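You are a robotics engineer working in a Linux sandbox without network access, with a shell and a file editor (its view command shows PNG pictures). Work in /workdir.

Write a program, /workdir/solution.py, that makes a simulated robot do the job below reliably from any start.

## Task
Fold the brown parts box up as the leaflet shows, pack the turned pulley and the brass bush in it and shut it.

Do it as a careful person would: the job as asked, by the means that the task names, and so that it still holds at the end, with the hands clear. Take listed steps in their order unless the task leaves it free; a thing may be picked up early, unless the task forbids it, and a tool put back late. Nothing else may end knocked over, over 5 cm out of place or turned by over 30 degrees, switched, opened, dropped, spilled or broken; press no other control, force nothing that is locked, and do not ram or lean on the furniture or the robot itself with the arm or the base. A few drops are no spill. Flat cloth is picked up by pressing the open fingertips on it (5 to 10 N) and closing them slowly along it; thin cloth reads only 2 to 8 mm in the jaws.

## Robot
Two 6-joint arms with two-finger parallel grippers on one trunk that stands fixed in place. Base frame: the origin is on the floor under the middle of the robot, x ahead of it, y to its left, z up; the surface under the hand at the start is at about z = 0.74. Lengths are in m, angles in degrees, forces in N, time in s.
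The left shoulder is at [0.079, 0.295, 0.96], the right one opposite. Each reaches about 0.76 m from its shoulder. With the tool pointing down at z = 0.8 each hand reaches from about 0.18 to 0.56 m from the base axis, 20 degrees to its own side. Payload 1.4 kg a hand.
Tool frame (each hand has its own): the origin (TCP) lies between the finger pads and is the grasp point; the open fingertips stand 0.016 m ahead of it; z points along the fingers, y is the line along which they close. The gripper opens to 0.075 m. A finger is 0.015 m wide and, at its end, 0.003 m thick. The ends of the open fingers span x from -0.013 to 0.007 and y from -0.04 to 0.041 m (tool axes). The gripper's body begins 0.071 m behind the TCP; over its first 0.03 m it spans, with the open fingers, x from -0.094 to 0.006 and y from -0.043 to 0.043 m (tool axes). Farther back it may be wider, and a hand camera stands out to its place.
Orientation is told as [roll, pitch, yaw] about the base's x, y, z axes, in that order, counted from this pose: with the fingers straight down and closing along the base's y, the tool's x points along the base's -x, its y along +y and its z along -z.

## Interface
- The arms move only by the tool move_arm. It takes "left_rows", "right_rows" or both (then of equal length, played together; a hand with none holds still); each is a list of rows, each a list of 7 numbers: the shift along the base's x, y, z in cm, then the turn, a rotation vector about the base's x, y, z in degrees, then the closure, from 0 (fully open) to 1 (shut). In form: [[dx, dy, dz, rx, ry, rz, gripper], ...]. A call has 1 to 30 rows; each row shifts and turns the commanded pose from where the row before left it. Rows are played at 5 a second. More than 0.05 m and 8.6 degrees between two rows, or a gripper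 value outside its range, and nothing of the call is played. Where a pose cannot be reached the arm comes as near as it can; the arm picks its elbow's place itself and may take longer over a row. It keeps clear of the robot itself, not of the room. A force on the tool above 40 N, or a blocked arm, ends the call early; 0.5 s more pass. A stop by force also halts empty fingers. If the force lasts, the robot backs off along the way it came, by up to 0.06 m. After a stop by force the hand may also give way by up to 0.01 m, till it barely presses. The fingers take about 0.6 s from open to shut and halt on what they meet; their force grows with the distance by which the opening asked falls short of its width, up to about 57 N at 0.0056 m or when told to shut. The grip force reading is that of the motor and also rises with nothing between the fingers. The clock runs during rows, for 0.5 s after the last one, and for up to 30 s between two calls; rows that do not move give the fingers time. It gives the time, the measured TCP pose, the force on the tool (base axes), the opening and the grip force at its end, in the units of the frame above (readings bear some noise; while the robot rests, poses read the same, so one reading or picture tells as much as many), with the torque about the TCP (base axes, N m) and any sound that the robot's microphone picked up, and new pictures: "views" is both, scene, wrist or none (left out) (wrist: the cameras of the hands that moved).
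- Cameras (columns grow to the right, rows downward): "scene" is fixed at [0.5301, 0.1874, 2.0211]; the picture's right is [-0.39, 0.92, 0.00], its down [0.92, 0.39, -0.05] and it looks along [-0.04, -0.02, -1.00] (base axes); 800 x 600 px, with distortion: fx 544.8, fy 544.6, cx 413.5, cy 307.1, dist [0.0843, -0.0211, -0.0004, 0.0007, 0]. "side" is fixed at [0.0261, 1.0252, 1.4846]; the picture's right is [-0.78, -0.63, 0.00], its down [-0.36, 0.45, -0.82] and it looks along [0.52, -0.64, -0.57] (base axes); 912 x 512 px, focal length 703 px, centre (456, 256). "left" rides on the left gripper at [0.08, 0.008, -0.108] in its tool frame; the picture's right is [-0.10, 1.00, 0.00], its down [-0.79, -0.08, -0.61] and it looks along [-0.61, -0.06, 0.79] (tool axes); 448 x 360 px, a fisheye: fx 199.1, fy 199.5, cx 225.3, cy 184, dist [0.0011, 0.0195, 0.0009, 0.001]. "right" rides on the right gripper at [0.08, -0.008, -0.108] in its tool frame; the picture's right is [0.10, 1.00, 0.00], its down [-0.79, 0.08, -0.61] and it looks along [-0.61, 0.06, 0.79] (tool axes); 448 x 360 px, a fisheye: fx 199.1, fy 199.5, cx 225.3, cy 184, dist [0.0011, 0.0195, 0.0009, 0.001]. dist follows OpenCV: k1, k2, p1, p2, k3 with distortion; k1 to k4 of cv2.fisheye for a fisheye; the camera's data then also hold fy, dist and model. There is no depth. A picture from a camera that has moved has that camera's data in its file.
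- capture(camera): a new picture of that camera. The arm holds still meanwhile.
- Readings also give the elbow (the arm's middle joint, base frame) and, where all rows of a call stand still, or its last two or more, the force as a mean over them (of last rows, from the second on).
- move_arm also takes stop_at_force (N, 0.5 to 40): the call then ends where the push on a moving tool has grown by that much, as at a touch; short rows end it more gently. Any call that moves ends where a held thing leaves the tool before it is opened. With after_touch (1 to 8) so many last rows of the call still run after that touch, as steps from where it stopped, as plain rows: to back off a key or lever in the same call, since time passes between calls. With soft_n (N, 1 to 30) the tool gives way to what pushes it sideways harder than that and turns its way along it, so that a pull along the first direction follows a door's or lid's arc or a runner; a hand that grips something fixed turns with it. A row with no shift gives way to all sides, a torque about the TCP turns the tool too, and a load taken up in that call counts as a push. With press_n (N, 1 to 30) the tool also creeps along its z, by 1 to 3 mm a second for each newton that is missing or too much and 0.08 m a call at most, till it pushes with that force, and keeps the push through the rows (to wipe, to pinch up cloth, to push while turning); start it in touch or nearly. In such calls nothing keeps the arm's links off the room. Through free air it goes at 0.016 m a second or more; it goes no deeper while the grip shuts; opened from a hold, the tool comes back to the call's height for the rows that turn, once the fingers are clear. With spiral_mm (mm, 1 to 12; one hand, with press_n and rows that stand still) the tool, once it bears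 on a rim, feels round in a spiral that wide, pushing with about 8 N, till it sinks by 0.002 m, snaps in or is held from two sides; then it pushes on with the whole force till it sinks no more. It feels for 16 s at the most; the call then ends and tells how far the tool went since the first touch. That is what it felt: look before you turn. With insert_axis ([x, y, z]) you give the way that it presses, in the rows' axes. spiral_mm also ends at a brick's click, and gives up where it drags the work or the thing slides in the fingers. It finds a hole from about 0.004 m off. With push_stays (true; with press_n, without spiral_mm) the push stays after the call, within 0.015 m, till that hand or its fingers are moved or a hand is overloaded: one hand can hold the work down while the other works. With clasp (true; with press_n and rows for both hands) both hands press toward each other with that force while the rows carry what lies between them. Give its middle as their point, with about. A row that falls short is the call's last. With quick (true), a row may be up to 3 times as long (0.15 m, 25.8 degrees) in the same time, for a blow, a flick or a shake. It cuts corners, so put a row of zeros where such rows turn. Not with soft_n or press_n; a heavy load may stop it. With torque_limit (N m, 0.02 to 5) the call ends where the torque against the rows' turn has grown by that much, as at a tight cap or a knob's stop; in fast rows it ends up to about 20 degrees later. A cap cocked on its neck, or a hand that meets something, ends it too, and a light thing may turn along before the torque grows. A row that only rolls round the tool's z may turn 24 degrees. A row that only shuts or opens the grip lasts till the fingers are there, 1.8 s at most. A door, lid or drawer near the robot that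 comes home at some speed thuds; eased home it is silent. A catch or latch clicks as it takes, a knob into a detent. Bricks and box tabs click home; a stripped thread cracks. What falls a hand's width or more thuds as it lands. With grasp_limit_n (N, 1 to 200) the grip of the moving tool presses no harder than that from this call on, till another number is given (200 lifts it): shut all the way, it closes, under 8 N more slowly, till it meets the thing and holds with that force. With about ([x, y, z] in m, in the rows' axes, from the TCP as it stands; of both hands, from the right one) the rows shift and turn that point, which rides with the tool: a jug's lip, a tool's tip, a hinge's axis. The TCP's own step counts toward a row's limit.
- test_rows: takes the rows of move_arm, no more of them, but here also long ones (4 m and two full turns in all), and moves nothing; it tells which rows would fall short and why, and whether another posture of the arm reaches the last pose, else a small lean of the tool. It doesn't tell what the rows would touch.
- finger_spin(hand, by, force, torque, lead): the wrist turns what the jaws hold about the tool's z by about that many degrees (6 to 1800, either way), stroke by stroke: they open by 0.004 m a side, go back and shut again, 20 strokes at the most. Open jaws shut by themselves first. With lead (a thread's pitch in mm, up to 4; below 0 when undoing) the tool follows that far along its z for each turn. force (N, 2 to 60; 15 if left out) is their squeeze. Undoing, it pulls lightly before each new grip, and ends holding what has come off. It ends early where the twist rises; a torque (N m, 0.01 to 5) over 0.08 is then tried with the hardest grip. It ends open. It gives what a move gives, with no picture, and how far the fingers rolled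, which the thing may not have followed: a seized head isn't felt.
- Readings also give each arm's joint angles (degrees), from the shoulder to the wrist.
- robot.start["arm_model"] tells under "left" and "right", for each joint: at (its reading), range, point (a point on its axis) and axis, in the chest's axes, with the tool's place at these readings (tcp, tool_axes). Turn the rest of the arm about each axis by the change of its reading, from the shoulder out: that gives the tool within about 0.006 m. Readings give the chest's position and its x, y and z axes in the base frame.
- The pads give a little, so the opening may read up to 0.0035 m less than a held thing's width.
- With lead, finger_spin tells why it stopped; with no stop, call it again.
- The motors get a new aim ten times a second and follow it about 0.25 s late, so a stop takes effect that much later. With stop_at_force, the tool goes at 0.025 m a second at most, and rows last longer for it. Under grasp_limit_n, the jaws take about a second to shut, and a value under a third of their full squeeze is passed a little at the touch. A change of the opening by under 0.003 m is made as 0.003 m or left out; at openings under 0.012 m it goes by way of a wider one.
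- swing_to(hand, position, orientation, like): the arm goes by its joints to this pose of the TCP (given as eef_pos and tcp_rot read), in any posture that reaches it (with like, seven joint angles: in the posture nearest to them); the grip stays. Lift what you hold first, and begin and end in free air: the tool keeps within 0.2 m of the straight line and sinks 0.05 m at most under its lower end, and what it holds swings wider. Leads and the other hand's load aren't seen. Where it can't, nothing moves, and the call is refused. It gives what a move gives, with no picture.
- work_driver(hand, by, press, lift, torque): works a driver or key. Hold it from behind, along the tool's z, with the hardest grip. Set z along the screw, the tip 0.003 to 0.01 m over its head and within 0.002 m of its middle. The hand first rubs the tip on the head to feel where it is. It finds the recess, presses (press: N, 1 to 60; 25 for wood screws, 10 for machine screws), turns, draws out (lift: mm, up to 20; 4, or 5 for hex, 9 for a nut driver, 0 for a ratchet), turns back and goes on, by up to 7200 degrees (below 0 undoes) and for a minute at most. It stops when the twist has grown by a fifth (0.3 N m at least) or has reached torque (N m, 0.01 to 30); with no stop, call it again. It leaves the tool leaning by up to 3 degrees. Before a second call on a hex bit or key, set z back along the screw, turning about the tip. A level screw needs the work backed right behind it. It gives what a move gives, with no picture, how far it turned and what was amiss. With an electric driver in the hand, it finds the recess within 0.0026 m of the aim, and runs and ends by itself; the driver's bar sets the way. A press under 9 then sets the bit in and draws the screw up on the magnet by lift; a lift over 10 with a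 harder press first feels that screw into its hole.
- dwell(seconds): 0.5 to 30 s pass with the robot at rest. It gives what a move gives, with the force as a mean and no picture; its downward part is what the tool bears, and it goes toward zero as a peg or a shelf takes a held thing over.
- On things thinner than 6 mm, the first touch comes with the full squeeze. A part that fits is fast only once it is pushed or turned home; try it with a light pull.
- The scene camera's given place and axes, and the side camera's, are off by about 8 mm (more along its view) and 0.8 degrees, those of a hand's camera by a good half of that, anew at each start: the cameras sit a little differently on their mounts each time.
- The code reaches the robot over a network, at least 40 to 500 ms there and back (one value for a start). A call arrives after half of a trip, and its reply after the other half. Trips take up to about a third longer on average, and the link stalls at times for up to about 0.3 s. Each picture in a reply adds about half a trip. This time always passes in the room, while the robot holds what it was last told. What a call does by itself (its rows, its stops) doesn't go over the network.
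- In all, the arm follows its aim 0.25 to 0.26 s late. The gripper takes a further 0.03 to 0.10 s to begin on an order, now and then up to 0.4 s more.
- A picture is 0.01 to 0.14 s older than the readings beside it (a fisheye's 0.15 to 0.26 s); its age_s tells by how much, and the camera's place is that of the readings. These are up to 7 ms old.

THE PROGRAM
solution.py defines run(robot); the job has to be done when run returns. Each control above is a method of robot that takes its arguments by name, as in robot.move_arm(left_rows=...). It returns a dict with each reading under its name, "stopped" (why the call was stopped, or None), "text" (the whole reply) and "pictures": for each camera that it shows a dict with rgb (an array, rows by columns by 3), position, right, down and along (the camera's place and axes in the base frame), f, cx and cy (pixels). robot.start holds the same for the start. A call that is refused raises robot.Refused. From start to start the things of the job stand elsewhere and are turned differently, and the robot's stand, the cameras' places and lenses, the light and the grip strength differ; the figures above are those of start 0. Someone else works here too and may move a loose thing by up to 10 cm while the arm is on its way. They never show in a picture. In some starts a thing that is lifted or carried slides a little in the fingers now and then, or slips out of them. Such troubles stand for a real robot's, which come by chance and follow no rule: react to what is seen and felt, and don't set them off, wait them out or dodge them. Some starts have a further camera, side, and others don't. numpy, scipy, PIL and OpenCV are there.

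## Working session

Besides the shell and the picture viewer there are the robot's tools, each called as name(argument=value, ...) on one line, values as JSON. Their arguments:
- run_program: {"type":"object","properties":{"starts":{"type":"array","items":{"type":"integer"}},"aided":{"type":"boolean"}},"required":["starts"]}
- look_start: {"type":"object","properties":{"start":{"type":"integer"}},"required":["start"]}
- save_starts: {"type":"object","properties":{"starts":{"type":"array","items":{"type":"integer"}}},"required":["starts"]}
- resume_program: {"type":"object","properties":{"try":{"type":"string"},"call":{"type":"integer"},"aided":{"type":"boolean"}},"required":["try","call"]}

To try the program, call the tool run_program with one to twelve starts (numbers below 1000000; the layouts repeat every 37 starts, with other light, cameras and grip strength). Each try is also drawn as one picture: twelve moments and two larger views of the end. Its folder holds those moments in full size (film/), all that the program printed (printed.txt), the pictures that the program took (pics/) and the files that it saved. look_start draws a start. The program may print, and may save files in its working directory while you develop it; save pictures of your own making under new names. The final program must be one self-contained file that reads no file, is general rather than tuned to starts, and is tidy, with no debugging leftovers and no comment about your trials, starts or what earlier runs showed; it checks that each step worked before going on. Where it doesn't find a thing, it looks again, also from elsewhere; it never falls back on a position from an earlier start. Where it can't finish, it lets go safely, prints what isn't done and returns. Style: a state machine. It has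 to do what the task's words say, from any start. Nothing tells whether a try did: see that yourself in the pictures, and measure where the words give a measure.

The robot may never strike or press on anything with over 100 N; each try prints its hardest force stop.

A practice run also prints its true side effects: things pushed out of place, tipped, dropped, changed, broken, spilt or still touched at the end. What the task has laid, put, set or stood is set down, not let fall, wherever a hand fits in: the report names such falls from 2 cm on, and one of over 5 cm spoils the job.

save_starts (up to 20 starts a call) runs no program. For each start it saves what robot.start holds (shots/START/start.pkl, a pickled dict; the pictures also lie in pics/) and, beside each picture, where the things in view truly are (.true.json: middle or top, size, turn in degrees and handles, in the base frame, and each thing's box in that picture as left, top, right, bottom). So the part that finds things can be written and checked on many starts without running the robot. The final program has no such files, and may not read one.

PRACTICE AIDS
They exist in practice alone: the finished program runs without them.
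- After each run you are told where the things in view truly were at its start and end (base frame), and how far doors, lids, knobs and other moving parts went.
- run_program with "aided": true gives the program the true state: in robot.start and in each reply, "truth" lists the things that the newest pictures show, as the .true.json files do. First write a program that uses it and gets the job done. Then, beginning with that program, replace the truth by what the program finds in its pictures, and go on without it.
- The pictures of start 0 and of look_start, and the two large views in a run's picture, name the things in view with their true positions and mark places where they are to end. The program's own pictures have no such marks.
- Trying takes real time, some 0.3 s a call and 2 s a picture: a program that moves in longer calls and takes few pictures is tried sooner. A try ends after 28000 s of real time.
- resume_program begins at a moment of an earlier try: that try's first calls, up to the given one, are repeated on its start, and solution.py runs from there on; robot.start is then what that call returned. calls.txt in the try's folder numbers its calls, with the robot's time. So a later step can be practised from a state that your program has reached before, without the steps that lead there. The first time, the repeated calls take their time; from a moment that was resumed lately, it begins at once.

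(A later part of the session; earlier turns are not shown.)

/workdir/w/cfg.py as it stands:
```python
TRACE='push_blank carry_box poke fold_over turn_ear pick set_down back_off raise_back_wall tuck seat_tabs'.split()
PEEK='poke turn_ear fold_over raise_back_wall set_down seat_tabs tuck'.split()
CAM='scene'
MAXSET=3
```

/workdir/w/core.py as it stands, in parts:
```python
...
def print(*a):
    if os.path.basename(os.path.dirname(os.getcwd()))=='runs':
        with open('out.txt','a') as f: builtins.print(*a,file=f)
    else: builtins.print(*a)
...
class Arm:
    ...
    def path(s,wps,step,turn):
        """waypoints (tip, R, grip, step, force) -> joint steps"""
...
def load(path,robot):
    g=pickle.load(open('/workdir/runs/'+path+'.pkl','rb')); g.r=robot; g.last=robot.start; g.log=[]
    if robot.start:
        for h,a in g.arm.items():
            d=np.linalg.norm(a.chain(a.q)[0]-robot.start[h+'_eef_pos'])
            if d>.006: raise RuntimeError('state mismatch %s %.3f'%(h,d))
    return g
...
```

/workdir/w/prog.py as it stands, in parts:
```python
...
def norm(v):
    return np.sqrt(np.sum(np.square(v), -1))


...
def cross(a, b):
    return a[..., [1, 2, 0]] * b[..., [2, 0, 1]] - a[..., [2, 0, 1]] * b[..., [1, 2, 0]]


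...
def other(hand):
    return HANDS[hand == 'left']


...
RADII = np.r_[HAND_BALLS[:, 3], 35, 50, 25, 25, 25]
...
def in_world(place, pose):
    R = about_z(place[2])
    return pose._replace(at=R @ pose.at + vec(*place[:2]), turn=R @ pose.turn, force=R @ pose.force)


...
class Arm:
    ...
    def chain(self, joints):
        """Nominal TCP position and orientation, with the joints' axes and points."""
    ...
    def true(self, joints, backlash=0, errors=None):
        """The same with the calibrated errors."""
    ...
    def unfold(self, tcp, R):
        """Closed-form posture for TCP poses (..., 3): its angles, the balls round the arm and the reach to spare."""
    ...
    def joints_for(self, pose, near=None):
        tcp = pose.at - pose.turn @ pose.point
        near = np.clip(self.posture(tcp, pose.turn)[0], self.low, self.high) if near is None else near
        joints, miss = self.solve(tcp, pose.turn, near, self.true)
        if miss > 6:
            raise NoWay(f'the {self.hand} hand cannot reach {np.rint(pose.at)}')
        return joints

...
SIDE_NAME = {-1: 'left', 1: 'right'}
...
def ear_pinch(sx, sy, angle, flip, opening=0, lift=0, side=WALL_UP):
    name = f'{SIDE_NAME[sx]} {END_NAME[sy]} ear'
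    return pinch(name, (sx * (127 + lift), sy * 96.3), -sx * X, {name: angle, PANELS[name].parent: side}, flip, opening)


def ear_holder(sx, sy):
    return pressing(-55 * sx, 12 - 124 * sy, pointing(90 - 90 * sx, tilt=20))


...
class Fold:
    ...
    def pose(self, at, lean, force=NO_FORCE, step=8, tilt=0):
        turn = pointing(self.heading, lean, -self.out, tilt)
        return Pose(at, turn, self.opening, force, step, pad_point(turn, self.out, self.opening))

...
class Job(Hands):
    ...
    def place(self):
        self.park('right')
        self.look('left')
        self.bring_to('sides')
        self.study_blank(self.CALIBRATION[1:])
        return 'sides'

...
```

run_program(starts=[1011,34,24,29,31,13], aided=true)

```text
start 1011: the program ran to its end; ended at 701 s after 282 calls; force stops 0; side effects: pk box lid is still touched; picture: runs/089_start1011/film.png
truly, at the start (base frame, m): brown parts box middle [0.457, 0.135, 0.741], turned -114.0 degrees; turned pulley middle [0.329, -0.044, 0.748], turned 120.0 degrees; brown parts box inside top [0.459, 0.135, 0.743], turned -114.0 degrees; brass bush middle [0.44, -0.135, 0.749], turned 174.0 degrees; brown parts box wall top middle [0.345, 0.185, 0.741], turned to -0.0 degrees (shut 90.0, open 0.0); brown parts box front wall middle [0.374, 0.172, 0.741], turned to -0.0 degrees (shut 90.0, open 0.0); brown parts box inner wall middle [0.315, 0.198, 0.741], turned to -0.0 degrees (shut 90.0, open 0.0); brown parts box left front ear middle [0.426, 0.281, 0.741], turned to -0.0 degrees (shut 90.0, open 0.0); brown parts box right front ear middle [0.329, 0.06, 0.741], turned to -0.0 degrees (shut 90.0, open 0.0); brown parts box right side middle [0.409, 0.025, 0.741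], turned to -0.0 degrees (shut 90.0, open 0.0); brown parts box left side middle [0.506, 0.246, 0.741], turned to -0.0 degrees (shut 90.0, open 0.0); brown parts box right back ear middle [0.489, -0.01, 0.741], turned to 0.0 degrees (shut 90.0, open 0.0); brown parts box back wall middle [0.54, 0.099, 0.741], turned to -0.0 degrees (shut 90.0, open 0.0); brown parts box left back ear middle [0.586, 0.21, 0.741], turned to 0.0 degrees (shut 90.0, open 0.0); brown parts box right lid wing middle [0.578, -0.036, 0.741], turned to 0.0 degrees (shut 90.0, open 0.0); brown parts box lid middle [0.619, 0.064, 0.741], turned to -0.0 degrees (shut 90.0, open 0.0)
truly, at the end (base frame, m): brown parts box middle [0.388, -0.011, 0.742], turned -93.0 degrees; turned pulley middle [0.319, -0.38, 0.748], turned 60.0 degrees; brown parts box inside top [0.39, -0.011, 0.743], turned -93.0 degrees; brass bush middle [0.549, -0.357, 0.749], turned 143.0 degrees; brown parts box left front ear middle [0.329, 0.056, 0.772], turned to 82.6 degrees (shut 90.0, open 0.0); brown parts box right lid wing middle [0.562, -0.127, 0.742], turned to 0.5 degrees (shut 90.0, open 0.0); brown parts box lid middle [0.564, -0.019, 0.741], turned to 0.3 degrees (shut 90.0, open 0.0); brown parts box right back ear middle [0.445, -0.076, 0.771], turned to 87.6 degrees (shut 90.0, open 0.0); brown parts box back wall middle [0.479, -0.015, 0.742], turned to -0.3 degrees (shut 90.0, open 0.0); brown parts box front wall middle [0.297, -0.007, 0.742], turned to 0.1 degrees (shut 90.0, open 0.0); brown parts box left side middle [0.392, 0.082, 0.771], turned to 87.1 degrees (shut 90.0, open 0.0); brown parts box wall top middle [0.265, -0.005, 0.742], turned to 1.1 degrees (shut 90.0, open 0.0); brown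 parts box inner wall middle [0.233, -0.004, 0.742], turned to -0.0 degrees (shut 90.0, open 0.0); brown parts box right front ear middle [0.323, -0.071, 0.771], turned to 82.2 degrees (shut 90.0, open 0.0); brown parts box lid flap middle [0.645, -0.023, 0.742], turned to 0.0 degrees (shut 90.0, open 0.0); brown parts box right side middle [0.384, -0.103, 0.771], turned to 88.9 degrees (shut 90.0, open 0.0)
truly, parts that move: brown parts box wall top turns from 90 (shut) to 0 (open) degrees: -0 at the start, -0 to 1.6 on the way, 1.1 at the end; brown parts box front wall turns from 90 (shut) to 0 (open) degrees: -0 at the start, -0.2 to 0.4 on the way, 0.1 at the end; brown parts box inner wall turns from 90 (shut) to 0 (open) degrees: -0 at the start, -0 to -0 on the way, -0 at the end; brown parts box left front ear turns from 90 (shut) to 0 (open) degrees: -0 at the start, -27.9 to 139.5 on the way, 82.6 at the end; brown parts box right front ear turns from 90 (shut) to 0 (open) degrees: -0 at the start, -36.2 to 139.3 on the way, 82.2 at the end; brown parts box right side turns from 90 (shut) to 0 (open) degrees: -0 at the start, -0 to 149 on the way, 88.9 at the end; brown parts box left side turns from 90 (shut) to 0 (open) degrees: -0 at the start, -0 to 146.7 on the way, 87.1 at the end; brown parts box right back ear turns from 90 (shut) to 0 (open) degrees: 0 at the start, -36.1 to 147.8 on the way, 87.6 at the end
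ears: the left arm fell short
ears: the left hand has missed the card
ears: the left hand has missed the card
The box is folded, packed and shut.

start 34: the program ran to its end; ended at 579 s after 269 calls; force stops 0; side effects: pk box lid is still touched; picture: runs/089_start34/film.png
truly, at the start (base frame, m): brown parts box middle [0.468, 0.214, 0.741], turned 114.0 degrees; turned pulley middle [0.583, -0.033, 0.748], turned -139.0 degrees; brown parts box inside top [0.467, 0.213, 0.743], turned 114.0 degrees; brass bush middle [0.368, -0.065, 0.749], turned -128.0 degrees; brown parts box right back ear middle [0.339, 0.287, 0.741], turned to 0.0 degrees (shut 90.0, open 0.0); brown parts box back wall middle [0.386, 0.176, 0.741], turned to -0.0 degrees (shut 90.0, open 0.0); brown parts box right side middle [0.418, 0.324, 0.741], turned to -0.0 degrees (shut 90.0, open 0.0); brown parts box right lid wing middle [0.261, 0.238, 0.741], turned to 0.0 degrees (shut 90.0, open 0.0); brown parts box lid middle [0.308, 0.141, 0.741], turned to -0.0 degrees (shut 90.0, open 0.0); brown parts box right front ear middle [0.498, 0.36, 0.741], turned to -0.0 degrees (shut 90.0, open 0.0); brown parts box front wall middle [0.551, 0.252, 0.741], turned to -0.0 degrees (shut 90.0, open 0.0); brown parts box left back ear middle [0.438, 0.068, 0.741], turned to 0.0 degrees (shut 90.0, open 0.0); brown parts box left side middle [0.518, 0.104, 0.741], turned to -0.0 degrees (shut 90.0, open 0.0); brown parts box lid flap middle [0.234, 0.108, 0.741], turned to -0.0 degrees (shut 90.0, open 0.0); brown parts box left lid wing middle [0.35, 0.042, 0.741], turned to 0.0 degrees (shut 90.0, open 0.0); brown parts box wall top middle [0.58, 0.265,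 0.741], turned to -0.0 degrees (shut 90.0, open 0.0)
truly, at the end (base frame, m): brown parts box middle [0.371, 0.042, 0.742], turned -90.0 degrees; turned pulley middle [0.575, -0.283, 0.748], turned -163.0 degrees; brown parts box inside top [0.372, 0.042, 0.743], turned -90.0 degrees; brass bush middle [0.525, -0.223, 0.749], turned -156.0 degrees; brown parts box left back ear middle [0.458, 0.141, 0.77], turned to -13.3 degrees (shut 90.0, open 0.0); brown parts box left lid wing middle [0.55, 0.149, 0.742], turned to 0.4 degrees (shut 90.0, open 0.0); brown parts box lid middle [0.547, 0.041, 0.741], turned to 0.1 degrees (shut 90.0, open 0.0); brown parts box back wall middle [0.461, 0.041, 0.741], turned to -0.1 degrees (shut 90.0, open 0.0); brown parts box lid flap middle [0.628, 0.041, 0.742], turned to 0.0 degrees (shut 90.0, open 0.0); brown parts box left side middle [0.371, 0.135, 0.771], turned to 87.0 degrees (shut 90.0, open 0.0); brown parts box right side middle [0.37, -0.052, 0.771], turned to 86.9 degrees (shut 90.0, open 0.0); brown parts box right back ear middle [0.457, -0.059, 0.77], turned to -13.8 degrees (shut 90.0, open 0.0); brown parts box right lid wing middle [0.549, -0.067, 0.742], turned to 0.0 degrees (shut 90.0, open 0.0); brown parts box right front ear middle [0.284, -0.058, 0.77], turned to -13.8 degrees (shut 90.0, open 0.0); brown parts box front wall middle [0.28, 0.042, 0.742], turned to 0.0 degrees (shut 90.0, open 0.0); brown parts box left front ear middle [0.284, 0.141, 0.77], turned to -13.4 degrees (shut 90.0, open 0.0)
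truly, parts that move: brown parts box right back ear turns from 90 (shut) to 0 (open) degrees: 0 at the start, -29.9 to 0.1 on the way, -13.8 at the end; brown parts box back wall turns from 90 (shut) to 0 (open) degrees: -0 at the start, -0.2 to 0.1 on the way, -0.1 at the end; brown parts box right side turns from 90 (shut) to 0 (open) degrees: -0 at the start, -0 to 147.5 on the way, 86.9 at the end; brown parts box right lid wing turns from 90 (shut) to 0 (open) degrees: 0 at the start, -0.1 to 0.1 on the way, 0 at the end; brown parts box lid turns from 90 (shut) to 0 (open) degrees: -0 at the start, -0.3 to 0.2 on the way, 0.1 at the end; brown parts box right front ear turns from 90 (shut) to 0 (open) degrees: -0 at the start, -30 to -0 on the way, -13.8 at the end; brown parts box front wall turns from 90 (shut) to 0 (open) degrees: -0 at the start, -0 to 0.1 on the way, 0 at the end; brown parts box left back ear turns from 90 (shut) to 0 (open) degrees: 0 at the start, -29.1 to 0.1 on the way, -13.3 at the end
ears: the right arm fell short
ears: the right arm fell short
ears: the right arm fell short
The box is folded, packed and shut.

start 24: the program ran to its end; ended at 163 s after 84 calls; force stops 0; side effects: none; picture: runs/089_start24/film.png
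truly, at the start (base frame, m): brown parts box middle [0.299, 0.181, 0.741], turned -106.0 degrees; turned pulley middle [0.186, -0.029, 0.748], turned 41.0 degrees; brown parts box inside top [0.3, 0.181, 0.743], turned -106.0 degrees; brass bush middle [0.392, -0.062, 0.749], turned -30.0 degrees; brown parts box left side middle [0.331, 0.298, 0.741], turned to -0.0 degrees (shut 90.0, open 0.0); brown parts box left back ear middle [0.416, 0.274, 0.741], turned to 0.0 degrees (shut 90.0, open 0.0); brown parts box back wall middle [0.386, 0.157, 0.741], turned to -0.0 degrees (shut 90.0, open 0.0); brown parts box left front ear middle [0.247, 0.321, 0.741], turned to -0.0 degrees (shut 90.0, open 0.0); brown parts box front wall middle [0.211, 0.206, 0.741], turned to -0.0 degrees (shut 90.0, open 0.0); brown parts box wall top middle [0.18, 0.215, 0.741], turned to -0.0 degrees (shut 90.0, open 0.0); brown parts box inner wall middle [0.149, 0.223, 0.741], turned to -0.0 degrees (shut 90.0, open 0.0); brown parts box left lid wing middle [0.5, 0.237, 0.741], turned to 0.0 degrees (shut 90.0, open 0.0); brown parts box lid middle [0.468, 0.134, 0.741], turned to -0.0 degrees (shut 90.0, open 0.0); brown parts box right side middle [0.266, 0.065, 0.741], turned to -0.0 degrees (shut 90.0, open 0.0); brown parts box right back ear middle [0.351, 0.042, 0.741], turned to 0.0 degrees (shut 90.0, open 0.0); brown parts box right front ear middle [0.182, 0.089, 0.741], turned to -0.0 degrees (shut 90.0, open 0.0)
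truly, at the end (base frame, m): brown parts box middle [0.299, 0.181, 0.741], turned -106.0 degrees; turned pulley middle [0.186, -0.029, 0.748], turned 41.0 degrees; brown parts box inside top [0.3, 0.181, 0.743], turned -106.0 degrees; brass bush middle [0.392, -0.062, 0.749], turned -30.0 degrees; brown parts box right back ear middle [0.351, 0.042, 0.741], turned to 0.0 degrees (shut 90.0, open 0.0); brown parts box right side middle [0.266, 0.065, 0.741], turned to -0.0 degrees (shut 90.0, open 0.0); brown parts box left front ear middle [0.247, 0.321, 0.741], turned to -0.0 degrees (shut 90.0, open 0.0); brown parts box right lid wing middle [0.442, 0.029, 0.741], turned to 0.0 degrees (shut 90.0, open 0.0); brown parts box right front ear middle [0.182, 0.089, 0.741], turned to -0.0 degrees (shut 90.0, open 0.0); brown parts box left side middle [0.331, 0.298, 0.741], turned to -0.0 degrees (shut 90.0, open 0.0); brown parts box inner wall middle [0.149, 0.223, 0.741], turned to -0.0 degrees (shut 90.0, open 0.0); brown parts box wall top middle [0.18, 0.215, 0.741], turned to -0.0 degrees (shut 90.0, open 0.0); brown parts box back wall middle [0.386, 0.157, 0.741], turned to -0.0 degrees (shut 90.0, open 0.0); brown parts box front wall middle [0.211, 0.206, 0.741], turned to -0.0 degrees (shut 90.0, open 0.0); leaflet middle [0.524, 0.603, 0.873], turned -104.0 degrees; brown parts box left back ear middle [0.416, 0.274, 0.741], turned to 0.0 degrees (shut 90.0, open 0.0)
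truly, parts that move: brown parts box left side turns from 90 (shut) to 0 (open) degrees: -0 at the start, -0 to -0 on the way, -0 at the end; brown parts box left back ear turns from 90 (shut) to 0 (open) degrees: 0 at the start, 0 to 0 on the way, 0 at the end; brown parts box back wall turns from 90 (shut) to 0 (open) degrees: -0 at the start, -0 to -0 on the way, -0 at the end; brown parts box left front ear turns from 90 (shut) to 0 (open) degrees: -0 at the start, -0 to -0 on the way, -0 at the end; brown parts box front wall turns from 90 (shut) to 0 (open) degrees: -0 at the start, -0 to -0 on the way, -0 at the end; brown parts box wall top turns from 90 (shut) to 0 (open) degrees: -0 at the start, -0 to -0 on the way, -0 at the end; brown parts box inner wall turns from 90 (shut) to 0 (open) degrees: -0 at the start, -0 to -0 on the way, -0 at the end; brown parts box left lid wing turns from 90 (shut) to 0 (open) degrees: 0 at the start, 0 to 0 on the way, 0 at the end
clear: the pulley is nowhere to be seen
clear: the pulley is nowhere to be seen
clear: the pulley is nowhere to be seen
The box is folded, packed and shut.

start 29: the program ran to its end; ended at 718 s after 292 calls; force stops 0; side effects: pk box lid is still touched; picture: runs/089_start29/film.png
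truly, at the start (base frame, m): brown parts box middle [0.38, -0.04, 0.741], turned -109.0 degrees; turned pulley middle [0.439, -0.313, 0.748], turned -30.0 degrees; brown parts box inside top [0.381, -0.04, 0.743], turned -109.0 degrees; brass bush middle [0.318, -0.257, 0.749], turned 129.0 degrees; leaflet middle [0.524, 0.401, 0.873], turned -104.0 degrees; brown parts box right back ear middle [0.423, -0.182, 0.741], turned to 0.0 degrees (shut 90.0, open 0.0); brown parts box right side middle [0.34, -0.154, 0.741], turned to -0.0 degrees (shut 90.0, open 0.0); brown parts box right front ear middle [0.257, -0.124, 0.741], turned to -0.0 degrees (shut 90.0, open 0.0); brown parts box right lid wing middle [0.513, -0.201, 0.741], turned to 0.0 degrees (shut 90.0, open 0.0); brown parts box left front ear middle [0.337, 0.103, 0.741], turned to -0.0 degrees (shut 90.0, open 0.0); brown parts box back wall middle [0.466, -0.07, 0.741], turned to -0.0 degrees (shut 90.0, open 0.0); brown parts box lid middle [0.546, -0.098, 0.741], turned to -0.0 degrees (shut 90.0, open 0.0); brown parts box left side middle [0.42, 0.074, 0.741], turned to -0.0 degrees (shut 90.0, open 0.0); brown parts box front wall middle [0.294, -0.01, 0.741], turned to -0.0 degrees (shut 90.0, open 0.0); brown parts box wall top middle [0.264, 0.001, 0.741], turned to -0.0 degrees (shut 90.0, open 0.0); brown parts box inner wall middle [0.234, 0.012, 0.741], turned to -0.0 degrees (shut 90.0, open 0.0)
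truly, at the end (base frame, m): brown parts box middle [0.369, -0.023, 0.742], turned -91.0 degrees; turned pulley middle [0.439, -0.433, 0.748], turned -46.0 degrees; brown parts box inside top [0.371, -0.023, 0.743], turned -91.0 degrees; brass bush middle [0.317, -0.441, 0.749], turned 19.0 degrees; brown parts box left front ear middle [0.308, 0.041, 0.771], turned to 83.0 degrees (shut 90.0, open 0.0); brown parts box right lid wing middle [0.547, -0.133, 0.742], turned to 0.5 degrees (shut 90.0, open 0.0); brown parts box lid middle [0.545, -0.025, 0.741], turned to 0.4 degrees (shut 90.0, open 0.0); brown parts box back wall middle [0.46, -0.024, 0.742], turned to -0.4 degrees (shut 90.0, open 0.0); brown parts box right back ear middle [0.428, -0.085, 0.77], turned to 87.7 degrees (shut 90.0, open 0.0); brown parts box front wall middle [0.278, -0.022, 0.742], turned to 0.4 degrees (shut 90.0, open 0.0); brown parts box left side middle [0.37, 0.07, 0.771], turned to 88.4 degrees (shut 90.0, open 0.0); brown parts box wall top middle [0.246, -0.021, 0.742], turned to 1.2 degrees (shut 90.0, open 0.0); brown parts box inner wall middle [0.214, -0.021, 0.743], turned to 0.0 degrees (shut 90.0, open 0.0); brown parts box lid flap middle [0.626, -0.026, 0.742], turned to 0.0 degrees (shut 90.0, open 0.0); brown parts box right front ear middle [0.306, -0.084, 0.77], turned to 82.5 degrees (shut 90.0, open 0.0); brown parts box right side middle [0.368, -0.114, 0.771], turned to 91.1 degrees (shut 90.0, open 0.0)
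truly, parts that move: brown parts box right back ear turns from 90 (shut) to 0 (open) degrees: 0 at the start, -70.4 to 147.9 on the way, 87.7 at the end; brown parts box right side turns from 90 (shut) to 0 (open) degrees: -0 at the start, -0 to 158.7 on the way, 91.1 at the end; brown parts box right front ear turns from 90 (shut) to 0 (open) degrees: -0 at the start, -70.4 to 139.6 on the way, 82.5 at the end; brown parts box right lid wing turns from 90 (shut) to 0 (open) degrees: 0 at the start, 0 to 0.5 on the way, 0.5 at the end; brown parts box left front ear turns from 90 (shut) to 0 (open) degrees: -0 at the start, -35.4 to 140.2 on the way, 83 at the end; brown parts box back wall turns from 90 (shut) to 0 (open) degrees: -0 at the start, -3.6 to 1.8 on the way, -0.4 at the end; brown parts box lid turns from 90 (shut) to 0 (open) degrees: -0 at the start, -0.1 to 2.5 on the way, 0.4 at the end; brown parts box left side turns from 90 (shut) to 0 (open) degrees: -0 at the start, -0 to 148.8 on the way, 88.4 at the end
clear: the fingers have missed the bush
ears: the left arm fell short
ears: the left hand has missed the card
The box is folded, packed and shut.

start 31: the program ran to its end; ended at 1662 s after 645 calls; force stops 0; side effects: none; picture: runs/089_start31/film.png
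truly, at the start (base frame, m): brown parts box middle [0.417, 0.142, 0.741], turned 76.0 degrees; turned pulley middle [0.574, -0.065, 0.748], turned 175.0 degrees; brown parts box inside top [0.415, 0.143, 0.743], turned 76.0 degrees; brass bush middle [0.435, -0.119, 0.749], turned 172.0 degrees; brown parts box back wall middle [0.329, 0.164, 0.741], turned to -0.0 degrees (shut 90.0, open 0.0); brown parts box lid middle [0.246, 0.184, 0.741], turned to -0.0 degrees (shut 90.0, open 0.0); brown parts box left back ear middle [0.303, 0.046, 0.741], turned to 0.0 degrees (shut 90.0, open 0.0); brown parts box left lid wing middle [0.218, 0.08, 0.741], turned to 0.0 degrees (shut 90.0, open 0.0); brown parts box left side middle [0.389, 0.025, 0.741], turned to -0.0 degrees (shut 90.0, open 0.0); brown parts box lid flap middle [0.167, 0.203, 0.741], turned to -0.0 degrees (shut 90.0, open 0.0); brown parts box right back ear middle [0.36, 0.28, 0.741], turned to 0.0 degrees (shut 90.0, open 0.0); brown parts box right lid wing middle [0.268, 0.29, 0.741], turned to 0.0 degrees (shut 90.0, open 0.0); brown parts box right side middle [0.445, 0.26, 0.741], turned to -0.0 degrees (shut 90.0, open 0.0); brown parts box front wall middle [0.505, 0.121, 0.741], turned to -0.0 degrees (shut 90.0, open 0.0); brown parts box left front ear middle [0.474, 0.005, 0.741], turned to -0.0 degrees (shut 90.0, open 0.0); brown parts box wall top middle [0.537, 0.113, 0.741], turned to -0.0 degrees (shut 90.0, open 0.0)
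truly, at the end (base frame, m): brown parts box middle [0.346, -0.052, 0.741], turned 1.0 degrees; turned pulley middle [0.304, -0.051, 0.751], turned 152.0 degrees; brown parts box inside top [0.346, -0.05, 0.743], turned 1.0 degrees; brown parts box left front ear middle [0.284, -0.111, 0.771], turned to 89.6 degrees (shut 90.0, open 0.0); brown parts box wall top middle [0.346, -0.11, 0.8], turned to 81.7 degrees (shut 90.0, open 0.0); brown parts box front wall middle [0.346, -0.114, 0.771], turned to 89.6 degrees (shut 90.0, open 0.0); brown parts box inner wall middle [0.346, -0.107, 0.772], turned to 97.6 degrees (shut 90.0, open 0.0); brown parts box lid flap middle [0.346, -0.102, 0.778], turned to 88.8 degrees (shut 90.0, open 0.0); brown parts box right front ear middle [0.409, -0.11, 0.771], turned to 89.6 degrees (shut 90.0, open 0.0); brown parts box left lid wing middle [0.262, -0.049, 0.78], turned to 100.2 degrees (shut 90.0, open 0.0); brown parts box left side middle [0.254, -0.053, 0.771], turned to 89.5 degrees (shut 90.0, open 0.0); brown parts box left back ear middle [0.283, 0.006, 0.771], turned to 89.5 degrees (shut 90.0, open 0.0); brown parts box back wall middle [0.345, 0.011, 0.771], turned to 87.8 degrees (shut 90.0, open 0.0); brown parts box lid middle [0.346, -0.045, 0.801], turned to 90.9 degrees (shut 90.0, open 0.0); brown parts box right back ear middle [0.407, 0.007, 0.771], turned to 89.5 degrees (shut 90.0, open 0.0); brown parts box right lid wing middle [0.43, -0.047, 0.78], turned to 97.9 degrees (shut 90.0, open 0.0)
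truly, parts that move: brown parts box back wall turns from 90 (shut) to 0 (open) degrees: -0 at the start, -3 to 90.4 on the way, 87.8 at the end; brown parts box lid turns from 90 (shut) to 0 (open) degrees: -0 at the start, -0.1 to 90.9 on the way, 90.9 at the end; brown parts box left back ear turns from 90 (shut) to 0 (open) degrees: 0 at the start, -31.9 to 148 on the way, 89.5 at the end; brown parts box left lid wing turns from 90 (shut) to 0 (open) degrees: 0 at the start, 0 to 169.5 on the way, 100.2 at the end; brown parts box left side turns from 90 (shut) to 0 (open) degrees: -0 at the start, -0 to 147.9 on the way, 89.5 at the end; brown parts box lid flap turns from 90 (shut) to 0 (open) degrees: -0 at the start, -0.1 to 95.3 on the way, 88.8 at the end; brown parts box right back ear turns from 90 (shut) to 0 (open) degrees: 0 at the start, -30.4 to 147.9 on the way, 89.5 at the end; brown parts box right lid wing turns from 90 (shut) to 0 (open) degrees: 0 at the start, 0 to 165.6 on the way, 97.9 at the end
The box is folded, packed and shut.

start 13: the program ran to its end; ended at 1271 s after 555 calls; force stops 0; side effects: none; picture: runs/089_start13/film.png
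truly, at the start (base frame, m): brown parts box middle [0.301, 0.071, 0.741], turned -72.0 degrees; turned pulley middle [0.217, -0.124, 0.748], turned -10.0 degrees; brown parts box inside top [0.302, 0.072, 0.743], turned -72.0 degrees; brass bush middle [0.335, -0.186, 0.749], turned -178.0 degrees; brown parts box front wall middle [0.214, 0.043, 0.741], turned to -0.0 degrees (shut 90.0, open 0.0); brown parts box wall top middle [0.184, 0.033, 0.741], turned to -0.0 degrees (shut 90.0, open 0.0); brown parts box inner wall middle [0.153, 0.023, 0.741], turned to -0.0 degrees (shut 90.0, open 0.0); brown parts box right side middle [0.338, -0.043, 0.741], turned to -0.0 degrees (shut 90.0, open 0.0); brown parts box right front ear middle [0.255, -0.07, 0.741], turned to -0.0 degrees (shut 90.0, open 0.0); brown parts box back wall middle [0.387, 0.1, 0.741], turned to -0.0 degrees (shut 90.0, open 0.0); brown parts box left side middle [0.263, 0.186, 0.741], turned to -0.0 degrees (shut 90.0, open 0.0); brown parts box left front ear middle [0.18, 0.159, 0.741], turned to -0.0 degrees (shut 90.0, open 0.0); brown parts box right back ear middle [0.422, -0.016, 0.741], turned to 0.0 degrees (shut 90.0, open 0.0); brown parts box left back ear middle [0.346, 0.213, 0.741], turned to 0.0 degrees (shut 90.0, open 0.0); brown parts box lid middle [0.468, 0.127, 0.741], turned to -0.0 degrees (shut 90.0, open 0.0); brown parts box right lid wing middle [0.505, 0.025, 0.741], turned to 0.0 degrees (shut 90.0, open 0.0)
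truly, at the end (base frame, m): brown parts box middle [0.354, -0.063, 0.741], turned -2.0 degrees; turned pulley middle [0.311, -0.062, 0.751], turned -59.0 degrees; brown parts box inside top [0.354, -0.061, 0.743], turned -2.0 degrees; brass bush middle [0.378, -0.063, 0.752], turned 158.0 degrees; brown parts box left front ear middle [0.29, -0.119, 0.771], turned to 89.6 degrees (shut 90.0, open 0.0); brown parts box wall top middle [0.352, -0.121, 0.8], turned to 82.0 degrees (shut 90.0, open 0.0); brown parts box front wall middle [0.352, -0.124, 0.771], turned to 89.6 degrees (shut 90.0, open 0.0); brown parts box inner wall middle [0.352, -0.117, 0.772], turned to 97.2 degrees (shut 90.0, open 0.0); brown parts box lid flap middle [0.353, -0.113, 0.777], turned to 88.5 degrees (shut 90.0, open 0.0); brown parts box right front ear middle [0.414, -0.123, 0.771], turned to 89.6 degrees (shut 90.0, open 0.0); brown parts box left lid wing middle [0.27, -0.056, 0.78], turned to 97.7 degrees (shut 90.0, open 0.0); brown parts box left side middle [0.262, -0.06, 0.771], turned to 89.2 degrees (shut 90.0, open 0.0); brown parts box left back ear middle [0.294, -0.002, 0.771], turned to 89.5 degrees (shut 90.0, open 0.0); brown parts box back wall middle [0.356, 0.0, 0.771], turned to 87.8 degrees (shut 90.0, open 0.0); brown parts box lid middle [0.355, -0.056, 0.8], turned to 91.2 degrees (shut 90.0, open 0.0); brown parts box right back ear middle [0.418, -0.006, 0.771], turned to 89.5 degrees (shut 90.0, open 0.0)
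truly, parts that move: brown parts box front wall turns from 90 (shut) to 0 (open) degrees: -0 at the start, -1.2 to 90.4 on the way, 89.6 at the end; brown parts box wall top turns from 90 (shut) to 0 (open) degrees: -0 at the start, -0 to 97.4 on the way, 82 at the end; brown parts box inner wall turns from 90 (shut) to 0 (open) degrees: -0 at the start, -0 to 110.9 on the way, 97.2 at the end; brown parts box right side turns from 90 (shut) to 0 (open) degrees: -0 at the start, -0 to 149.6 on the way, 89.8 at the end; brown parts box right front ear turns from 90 (shut) to 0 (open) degrees: -0 at the start, -38.4 to 139.9 on the way, 89.6 at the end; brown parts box back wall turns from 90 (shut) to 0 (open) degrees: -0 at the start, -1.5 to 90.4 on the way, 87.8 at the end; brown parts box left side turns from 90 (shut) to 0 (open) degrees: -0 at the start, -0 to 147.3 on the way, 89.2 at the end; brown parts box left front ear turns from 90 (shut) to 0 (open) degrees: -0 at the start, -29 to 139.4 on the way, 89.6 at the end
The box is folded, packed and shut.
```

```bash
cd /workdir && w/sm 6
```

```text
089_start1011 last ears push 1 carry 1 seat 0 FAIL 0 282 700.1 real 404 s cpu 51 s
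    228 ears TEXT left hand out of reach, approached as far as the arm can: row 3 (row 3: the arm would meet the other arm; short by 0.004 m and 0.0 degrees) 
    229 ears SETBACK the left arm fell short @ ears:1745 turn_ear:1526 go:1324 move:886 play:874 >lfe83
    232 ears TEXT left hand out of reach, approached as far as the arm can: row 2 (row 2: the arm would meet the other arm; short by 0.024 m and 2.0 degrees) 
    247 ears SETBACK the left hand has missed the card @ ears:1745 turn_ear:1520 pinch_card:1439 >
    264 ears SETBACK the left hand has missed the card @ ears:1745 turn_ear:1520 pinch_card:1439 >
    281 ears SETBACK the left hand has missed the card @ ears:1745 turn_ear:1520 pinch_card:1439 >
089_start13 last check push 2 carry 4 seat 2 FAIL 0 555 1271.3 real 730 s cpu 75 s
089_start24 last clear push 0 carry 0 seat 0 FAIL 0 84 161.7 real 114 s cpu 28 s
    38 clear SETBACK the pulley is nowhere to be seen @ clear:1717 find:1551 >[299.0 181.0 -105.7] p[186.0 -29.0 8.0] b[392.0 -62.0 9.0]
    53 clear SETBACK the pulley is nowhere to be seen @ clear:1717 find:1551 >p[186.0 -29.0 8.0] b[392.0 -62.0 9.0]
    68 clear SETBACK the pulley is nowhere to be seen @ clear:1717 find:1551 >p[186.0 -29.0 8.0] b[392.0 -62.0 9.0]
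    83 clear SETBACK the pulley is nowhere to be seen @ clear:1717 find:1551 >p[186.0 -29.0 8.0] b[392.0 -62.0 9.0]
089_start29 last ears push 4 carry 1 seat 0 FAIL 0 292 717.6 real 420 s cpu 54 s
    54 clear SETBACK the fingers have missed the bush @ clear:1719 put_aside:1609 pick:1588 >p[439.0 -433.0 8.0] b[269.0 -210.0 9.0]
    259 ears TEXT left hand out of reach, approached as far as the arm can: row 4 (row 4: the arm would meet the other arm; short by 0.005 m and 0.0 degrees) 
    260 ears SETBACK the left arm fell short @ ears:1745 turn_ear:1526 go:1324 move:886 play:874 >lfe83 bw-1
    263 ears TEXT left hand out of reach, approached as far as the arm can: row 2 (row 2: the arm would meet the other arm; short by 0.025 m and 2.0 degrees) 
    276 ears SETBACK the left hand has missed the card @ ears:1745 turn_ear:1520 pinch_card:1439 >
    291 ears SETBACK the left hand has missed the card @ ears:1745 turn_ear:1520 pinch_card:1439 >
089_start31 last check push 12 carry 4 seat 2 FAIL 0 645 1661.9 real 925 s cpu 92 s
089_start34 last ears push 8 carry 1 seat 0 FAIL 8 269 579.2 real 354 s cpu 54 s
    219 ears TEXT right hand out of reach, approached as far as the arm can: row 9 (row 9: the arm would meet the other arm; short by 0.006 m and 1.0 degrees) 
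    220 ears SETBACK the right arm fell short @ ears:1745 turn_ear:1518 approach:1388 look:1366 fly:1340 fly:938 play:874 >[372.0 41.0 -90.5]
    223 ears TEXT left hand out of reach, approached as far as the arm can: row 2 (row 2: the arm would meet the other arm; short by 0.013 m and 1.0 degrees) 
    235 ears TEXT right hand out of reach, approached as far as the arm can: row 9 (row 9: the arm would meet the other arm; short by 0.007 m and 2.0 degrees) 
    236 ears SETBACK the right arm fell short @ ears:1745 turn_ear:1518 approach:1388 look:1366 fly:1340 fly:938 play:874 >
    239 ears TEXT left hand out of reach, approached as far as the arm can: row 2 (row 2: the arm would meet the other arm; short by 0.015 m and 1.0 degrees) 
    251 ears TEXT right hand out of reach, approached as far as the arm can: row 9 (row 9: the arm would meet the other arm; short by 0.008 m and 2.0 degrees) 
    252 ears SETBACK the right arm fell short @ ears:1745 turn_ear:1518 approach:1388 look:1366 fly:1340 fly:938 play:874 >
    255 ears TEXT left hand out of reach, approached as far as the arm can: row 2 (row 2: the arm would meet the other arm; short by 0.007 m and 1.0 degrees) 
    267 ears TEXT right hand out of reach, approached as far as the arm can: row 8 (row 8: the arm would meet the other arm; short by 0.007 m and 1.0 degrees) 
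    268 ears SETBACK the right arm fell short @ ears:1745 turn_ear:1518 approach:1388 look:1366 fly:1340 fly:938 play:874 >[371.0 42.0 -90.2]
```

```bash
cd /workdir && D=runs/089_start1011 W=200 w/oo 32; grep -n "^ *2[0-2][0-9] " runs/089_start34/out.txt | cut -c1-200 | head -20; grep -n "locate" runs/089_start1011/out.txt | tail -9 | cut -c1-200
```

```text
== runs/089_start1011
50 spot v24 bush OK 0.60 [441.7 -118.7] err [1.7 16.3]
54 set_down bush [444.1 -118.6 8.5] [560.0 -340.0 8.5] 30 > set_down p[319.0 -380.0 8.0] b[549.0 -357.0 9.0]
61 ===== place
64 push_blank [385.0 0.0 -90.0]
98 ===== sides
98 fold_over left left side
104 poke left left side 33 9 > poke [397.0 2.0 -97.4] ls10
124 locate v42 r OK m157 c0.02 s0.00 [394.0 17.8 -95.0] mv [-1.6 0.5 -0.1] err [-3.0 15.8 2.5] | ls85 | T ls87 > fold_over ls87 lfe-12 lbe-12
125 fold_over right right side
131 poke right right side 33 9 > poke rs10
151 locate v45 l OK m154 c0.02 s0.02 [394.0 15.3 -95.1] mv [-0.8 -0.3 0.2] err [-2.0 13.3 2.2] | rs86 | T rs88 > fold_over rs88 rfe-17 rbe-17
152 ===== ears
152 carry_box [385.0 0.0 -90.0]
162 turn_ear 1 -1 > turn_ear [388.0 -11.0 -93.1] rfe82
188 turn_ear 1 1 > turn_ear rs89 rbe88 wt1
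205 turn_ear -1 -1
228 TEXT left hand out of reach, approached as far as the arm can: row 3 (row 3: the arm would meet the other arm; short by 0.004 m and 0.0 degrees)
229 SETBACK the left arm fell short @ enter:1648 ears:1745 turn_ear:1526 go:1324 move:886 play:874 > setback lfe83
230 back_off
232 TEXT left hand out of reach, approached as far as the arm can: row 2 (row 2: the arm would meet the other arm; short by 0.024 m and 2.0 degrees)
237 ===== ears
237 turn_ear -1 -1
247 SETBACK the left hand has missed the card @ enter:1648 ears:1745 turn_ear:1520 pinch_card:1439 > setback 
248 back_off
254 ===== ears
254 turn_ear -1 -1
264 SETBACK the left hand has missed the card @ enter:1648 ears:1745 turn_ear:1520 pinch_card:1439 > setback 
265 back_off
271 ===== ears
271 turn_ear -1 -1
281 SETBACK the left hand has missed the card @ enter:1648 ears:1745 turn_ear:1520 pinch_card:1439 > setback 
282 END setbacks {'ears': 3} real 404 s cpu 51 s

13:02
83: 201  449.7  locate v57 l OK  m126 c0.02 s0.00 [374.8 32.4 276.2] mv [-2.1 -0.2 0.5] err [11.8 0.4 0.7] | rs86 | T rs87
84: 202  449.7  TRUE fold_over   rs87 rfe-14 rbe-14
85: 202  449.7 ===== ears
86: 202  449.7 carry_box [385.0 40.0 -90.0]
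87: 205  454.3  locate v58 l OK  m95 c0.02 s0.02 [374.4 33.1 275.9] mv [-0.4 0.7 -0.2] err [11.4 1.1 0.4]
88: 212  464.7  locate v59 l OK  m130 c0.01 s0.00 [384.5 42.4 270.3] mv [-0.5 2.4 0.3] err [12.5 1.4 0.9]
89: 212  464.7 turn_ear 1 -1
90: 215  469.7  locate v60 l OK  m132 c0.01 s0.00 [385.6 42.0 270.4] mv [1.1 -0.4 0.0] err [13.6 1.0 0.9]
91: 218  476.2  locate v61 r FAIL  m0 c1.00 s1.00 [385.6 42.0 270.4] mv [0.0 0.0 0.0] err [13.6 1.0 0.9]
92: 219  479.1  TEXT right hand out of reach, approached as far as the arm can: row 9 (row 9: the arm would meet the other arm; short by 0.006 m and 1.0 degrees)
93: 220  479.9 SETBACK the right arm fell short @ enter:1648 ears:1745 turn_ear:1518 approach:1388 look:1366 fly:1340 fly:938 play:874
94: 221  479.9 TRUE setback [372.0 41.0 -90.5]  
95: 221  479.9 back_off
96: 223  483.4  TEXT left hand out of reach, approached as far as the arm can: row 2 (row 2: the arm would meet the other arm; short by 0.013 m and 1.0 degrees)
97: 228  495.9 ===== ears
98: 228  495.9 turn_ear 1 -1
80: 208  505.2  locate v53 r OK  m215 c0.01 s0.00 [386.5 4.5 -90.3] mv [-0.8 2.3 0.8] err [-1.5 15.5 2.5]
81: 211  512.5  locate v54 l OK  m83 c0.01 s0.01 [387.5 3.7 -90.3] mv [0.9 -0.8 -0.1] err [-0.5 14.7 2.4]
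82: 221  541.7  locate v55 l OK  m103 c0.01 s0.00 [385.1 3.1 -90.1] mv [-2.4 -0.7 0.2] err [-2.9 14.1 2.5]
90: 241  592.0  locate v56 r OK  m203 c0.01 s0.00 [388.3 3.3 -90.5] mv [3.2 0.3 -0.3] err [0.3 14.3 2.2]
91: 245  604.1  locate v57 l OK  m98 c0.01 s0.00 [385.8 2.7 -90.3] mv [-2.4 -0.6 0.1] err [-2.2 13.7 2.3]
97: 258  637.6  locate v58 r OK  m205 c0.01 s0.00 [388.0 3.1 -90.3] mv [2.2 0.4 -0.0] err [0.0 14.1 2.3]
98: 262  649.7  locate v59 l OK  m101 c0.01 s0.00 [385.6 2.7 -90.3] mv [-2.4 -0.4 0.1] err [-2.4 13.7 2.4]
104: 275  683.4  locate v60 r OK  m200 c0.01 s0.00 [388.4 3.0 -90.4] mv [2.8 0.3 -0.1] err [0.4 14.0 2.3]
105: 279  695.7  locate v61 l OK  m104 c0.01 s0.00 [386.1 3.3 -90.2] mv [-2.3 0.3 0.2] err [-1.9 14.3 2.4]
```

```bash
cd /workdir && cat > w/t20.py <<'E'
import sys,glob; sys.path.insert(0,'/workdir/w')
from dbg import *
def cmd_joints(arm,pose):
    j=arm.joints_for(pose); tcp,R,axes,points=arm.chain(j)
    return j, j-arm.DROOP+(cross(axes,tcp+R@pose.point-points)@pose.force)/arm.STIFFNESS
def gaps(job,poses):
    B={k:[] for k in ('true','nominal','cmd')}
    for h,p in poses.items():
        a=job.arms[h]; j,c=cmd_joints(a,in_world(job.box.place,p))
        B['true'].append(a.unfold(*a.true(j)[:2])[1]); B['nominal'].append(a.unfold(*a.chain(j)[:2])[1]); B['cmd'].append(a.unfold(*a.chain(c)[:2])[1])
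    out=[]
    for k,(l,r) in B.items():
        G=norm(l[:,None]-r[None])-RADII[:,None]-RADII; i=np.unravel_index(G.argmin(),G.shape); out.append('%s %.0f %s'%(k,G.min(),tuple(map(int,i))))
    return '  '.join(out)
if __name__=='__main__':
  for p in sys.argv[1:]:
    job,state,_=pickle.load(open('runs/'+p+'.pkl','rb')); print(p,state,job.box.place.round(),{h:a.errors[:6].round(1).tolist() for h,a in job.arms.items()})
    for sx,sy,flip,ang in (-1,-1,1,140),(-1,-1,1,84),(1,-1,-1,84):
        for lift in 0,55:
            h=SIDE_NAME[sx]
            try: print(sx,sy,ang,lift,gaps(job,{h:ear_pinch(sx,sy,ang,flip,25,lift,side=90),other(h):ear_holder(sx,sy)._replace(force=-18*Z)}))
            except NoWay: print('noway')
E
ls runs/089_start29/s_2[45]* runs/087_start1/s_2[0-4]*| tr '\n' ' '; python3 w/t20.py 089_start1011/s_221 089_start29/s_252 087_start1/$(cd runs/087_start1; ls s_2[2-4]* | head -1 | sed s/.pkl//)
```

```text
runs/087_start1/s_208.pkl runs/087_start1/s_211.pkl runs/087_start1/s_224.pkl runs/087_start1/s_227.pkl runs/087_start1/s_237.pkl runs/089_start29/s_242.pkl runs/089_start29/s_252.pkl 089_start1011/s_221 ears [385.   3. -90.] {'left': [-2.3, 0.2, 0.3, 3.5, -0.5, -0.8], 'right': [1.9, -0.8, 0.0, -2.6, -1.4, 1.8]}
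-1 -1 140 0 true 28 (14, 15)  nominal 33 (14, 15)  cmd 40 (14, 15)
-1 -1 140 55 true 26 (14, 15)  nominal 38 (14, 15)  cmd 66 (14, 17)
-1 -1 84 0 true 67 (14, 17)  nominal 62 (14, 18)  cmd 48 (14, 18)
-1 -1 84 55 true 47 (14, 18)  nominal 47 (14, 18)  cmd 56 (14, 18)
1 -1 84 0 true 66 (14, 17)  nominal 55 (14, 17)  cmd 33 (14, 17)
1 -1 84 55 true 45 (14, 18)  nominal 33 (14, 17)  cmd 35 (14, 18)
089_start29/s_252 ears [382. -17. -89.] {'left': [-1.1, 0.8, -0.3, -1.6, -0.3, 0.5], 'right': [0.7, -0.3, 0.2, -4.7, -0.5, -0.1]}
-1 -1 140 0 true 27 (14, 15)  nominal 34 (14, 15)  cmd 34 (14, 15)
-1 -1 140 55 true 25 (14, 15)  nominal 34 (14, 15)  cmd 56 (14, 17)
-1 -1 84 0 true 66 (14, 18)  nominal 67 (14, 18)  cmd 48 (14, 18)
-1 -1 84 55 true 41 (14, 18)  nominal 45 (14, 18)  cmd 47 (14, 18)
1 -1 84 0 true 68 (14, 17)  nominal 67 (14, 17)  cmd 49 (14, 17)
1 -1 84 55 true 52 (14, 18)  nominal 49 (14, 17)  cmd 50 (14, 18)
087_start1/s_224 ears [392.  -0. -90.] {'left': [-1.1, 0.3, -0.1, -1.7, -2.1, -2.0], 'right': [-0.1, 0.0, -0.3, -2.5, -1.5, -0.5]}
-1 -1 140 0 true 28 (14, 15)  nominal 25 (14, 15)  cmd 27 (14, 15)
-1 -1 140 55 true 26 (14, 15)  nominal 24 (14, 15)  cmd 56 (14, 15)
-1 -1 84 0 true 65 (14, 17)  nominal 61 (14, 18)  cmd 42 (14, 18)
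-1 -1 84 55 true 45 (14, 18)  nominal 41 (14, 18)  cmd 47 (14, 18)
1 -1 84 0 true 65 (14, 17)  nominal 61 (14, 17)  cmd 40 (14, 18)
1 -1 84 55 true 45 (14, 18)  nominal 39 (14, 18)  cmd 43 (14, 18)
```

```bash
cd /workdir && ls w/ | tr '\n' ' '; echo; cat w/collfit.py | cut -c1-220; grep -l test_rows w/*.py; ls runs/*/*.pkl | grep -v "/[sv]_\?[0-9]" | head -20
```

```text
__pycache__ blank0.png cal10.pkl cam.py cfg.py cfg_full.py collfit.py core.py dbg.py dry.py dry2.py dry3.py dryall ed.py fit.py geo.py leaf0.png lib.py m.png o oo ops.py prog.py rect.py reg.py scenes0.png scenes1.png scenes2.png scenes3.png sm sv.py t1.py t10.py t11.py t12.py t2.py t20.py t3.py t4.py t5.py t6.py t7.py t8.py t9.py top.py top0.png top1.png 
import sys; sys.path.insert(0,'/workdir/w')
from core import *
from scipy.optimize import least_squares
np.set_printoptions(precision=3,suppress=True,linewidth=200)
s=pickle.load(open('/workdir/shots/10/start.pkl','rb')); arm={h:Arm(h,s) for h in SIDES}
L=pickle.load(open('/workdir/runs/023_start10/coll.pkl','rb'))
def fr(h,q):
    p,R,A_,P=arm[h].chain(q); return p,R,P
def edge(o):
    k=o['k']; qs=o['qs']
    f=np.clip(max(o['short'][0]/.01,o['short'][1]/57*.15/.01),0,1.5)
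    return qs[k-1][0]+(qs[k-2][0]-qs[k-1][0])*f
AA=[(fr(o['h'],edge(o)),fr(*list(o['Q'].items())[0]),o['gr']) for o in L if not o['body'] and o['why']=='the arm would meet the other arm' and 2<o['k']<30 and max(e for q,e in o['qs'])<1e-3]
BB=[(fr(o['h'],edge(o)),o['gr']) for o in L if o['body'] and o['why']=="the arm would meet the robot's body" and 2<o['k']<30 and max(e for q,e in o['qs'])<1e-3]
def st(F): return [np.array([f[i] for f in F]) for i in range(3)]
Fa,Fb,G=st([a[0] for a in AA]),st([a[1] for a in AA]),np.array([a[2] for a in AA]); Fc,Gc=st([b[0] for b in BB]),np.array([b[1] for b in BB])
# tool spheres x,y,z,r (y mirrored when nonzero); finger spheres follow opening
x0=np.array([[-.003,0,.005,.012],[-.025,.005,-.035,.022],[-.005,.03,-.08,.02],[-.08,.03,-.08,.02],[-.04,.035,-.085,.02],[-.044,0,-.13,.04],[.095,0,-.115,.02],[.04,0,-.12,.012],[-.044,0,-.165,.04],[-.08,0,-.15,.02],[0,0,0
def spheres(F,G,x):
    p,R,P=F; S=x.reshape(-1,4); C=[];r=[]
    for i,(a,b,c,d) in enumerate(S[:10]):
        for sg in ((1,-1) if i<5 else (1,)):
            y=sg*(b+(.0376*(1-G) if i<2 else 0*G)) if i<5 else 0*G
            C.append(p+R[:,:,0]*a+R[:,:,1]*y[:,None]+R[:,:,2]*c); r.append(d)
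    e=P[:,4]-P[:,3]; f=P[:,3]-P[:,2]; e=e/np.linalg.norm(e,axis=1)[:,None]; y=np.cross(f,Z_); y/=np.linalg.norm(y,axis=1)[:,None]; n=np.cross(e,y)
    for k,o in ((10,4),(11,3),(12,4)): C.append(P[:,o]+e*S[k,0]*(1 if k<12 else .1)+n*S[k,2]); r.append(S[k,3])
    for t in (.15,.3,.5): C.append(P[:,3]-f*t); r.append(S[13,3])
    return np.stack(C,1),np.array(r)
Z_=np.array([0,0,1.])
x0[12*4+2]=.04; x0[10*4+2]=-.02
def dist(x):
    A_,r=spheres(Fa,G,x); B,_=spheres(Fb,G,x); return (np.linalg.norm(A_[:,:,None]-B[:,None],axis=3)-r[:,None]-r).reshape(len(G),-1)
def soft(d,T): m=d.min(1); return m-T*np.log(np.exp(-(d-m[:,None])/T).sum(1))
x=x0.copy()
for T in (.002,.0005):
    x=least_squares(lambda x:np.r_[soft(dist(x),T),(x-x0)*.2],x,loss='soft_l1',f_scale=.003).x
d=dist(x).min(1); print(len(d),np.percentile(d,[1,5,25,50,75,95,99])*1e3); print(x.reshape(-1,4))
C,r=spheres(Fc,Gc,x)
def bd(b):
    out=[]
    for x1,z0,z1,y1 in b.reshape(-1,4):
        out.append(np.sqrt(np.maximum(C[...,0]-x1,0)**2+np.maximum(np.maximum(z0-C[...,2],C[...,2]-z1),0)**2+np.maximum(np.abs(C[...,1])-y1,0)**2)-r)
    return np.concatenate(out,1)
b0=np.array([.14,.7,.87,.4,.1,.9,1.3,.15]); b=b0.copy()
for T in (.004,.001): b=least_squares(lambda b:np.r_[soft(bd(b),T),(b-b0)*.02],b,loss='soft_l1',f_scale=.003).x
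d=bd(b); print(len(d),np.percentile(d.min(1),[1,5,25,50,75,95,99])*1e3,b,np.bincount(d.argmin(1)))

d=dist(x); k=d.argmin(1); n=int(d.shape[1]**.5); print(np.bincount(np.r_[k//n,k%n]))
for gr in (0,.5,1): print(gr,np.percentile(d.min(1)[G==gr],[1,5,25,50,75,95,99])*1e3)
runs/003_start0/log.pkl
runs/004_start10/log.pkl
runs/005_start10/cal.pkl
runs/005_start10/end.pkl
runs/005_start10/log.pkl
runs/006_start0/log.pkl
runs/008_start10/pressed.pkl
runs/011_start10/ls.pkl
runs/014_start10/ls.pkl
runs/015_start10/log.pkl
runs/015_start10/ls.pkl
runs/016_start10/log.pkl
runs/016_start10/ls.pkl
runs/019_start10/log.pkl
runs/019_start10/sides.pkl
runs/020_start10/ears.pkl
runs/020_start10/log.pkl
runs/021_start10/ears.pkl
runs/021_start10/log.pkl
runs/023_start10/coll.pkl
```

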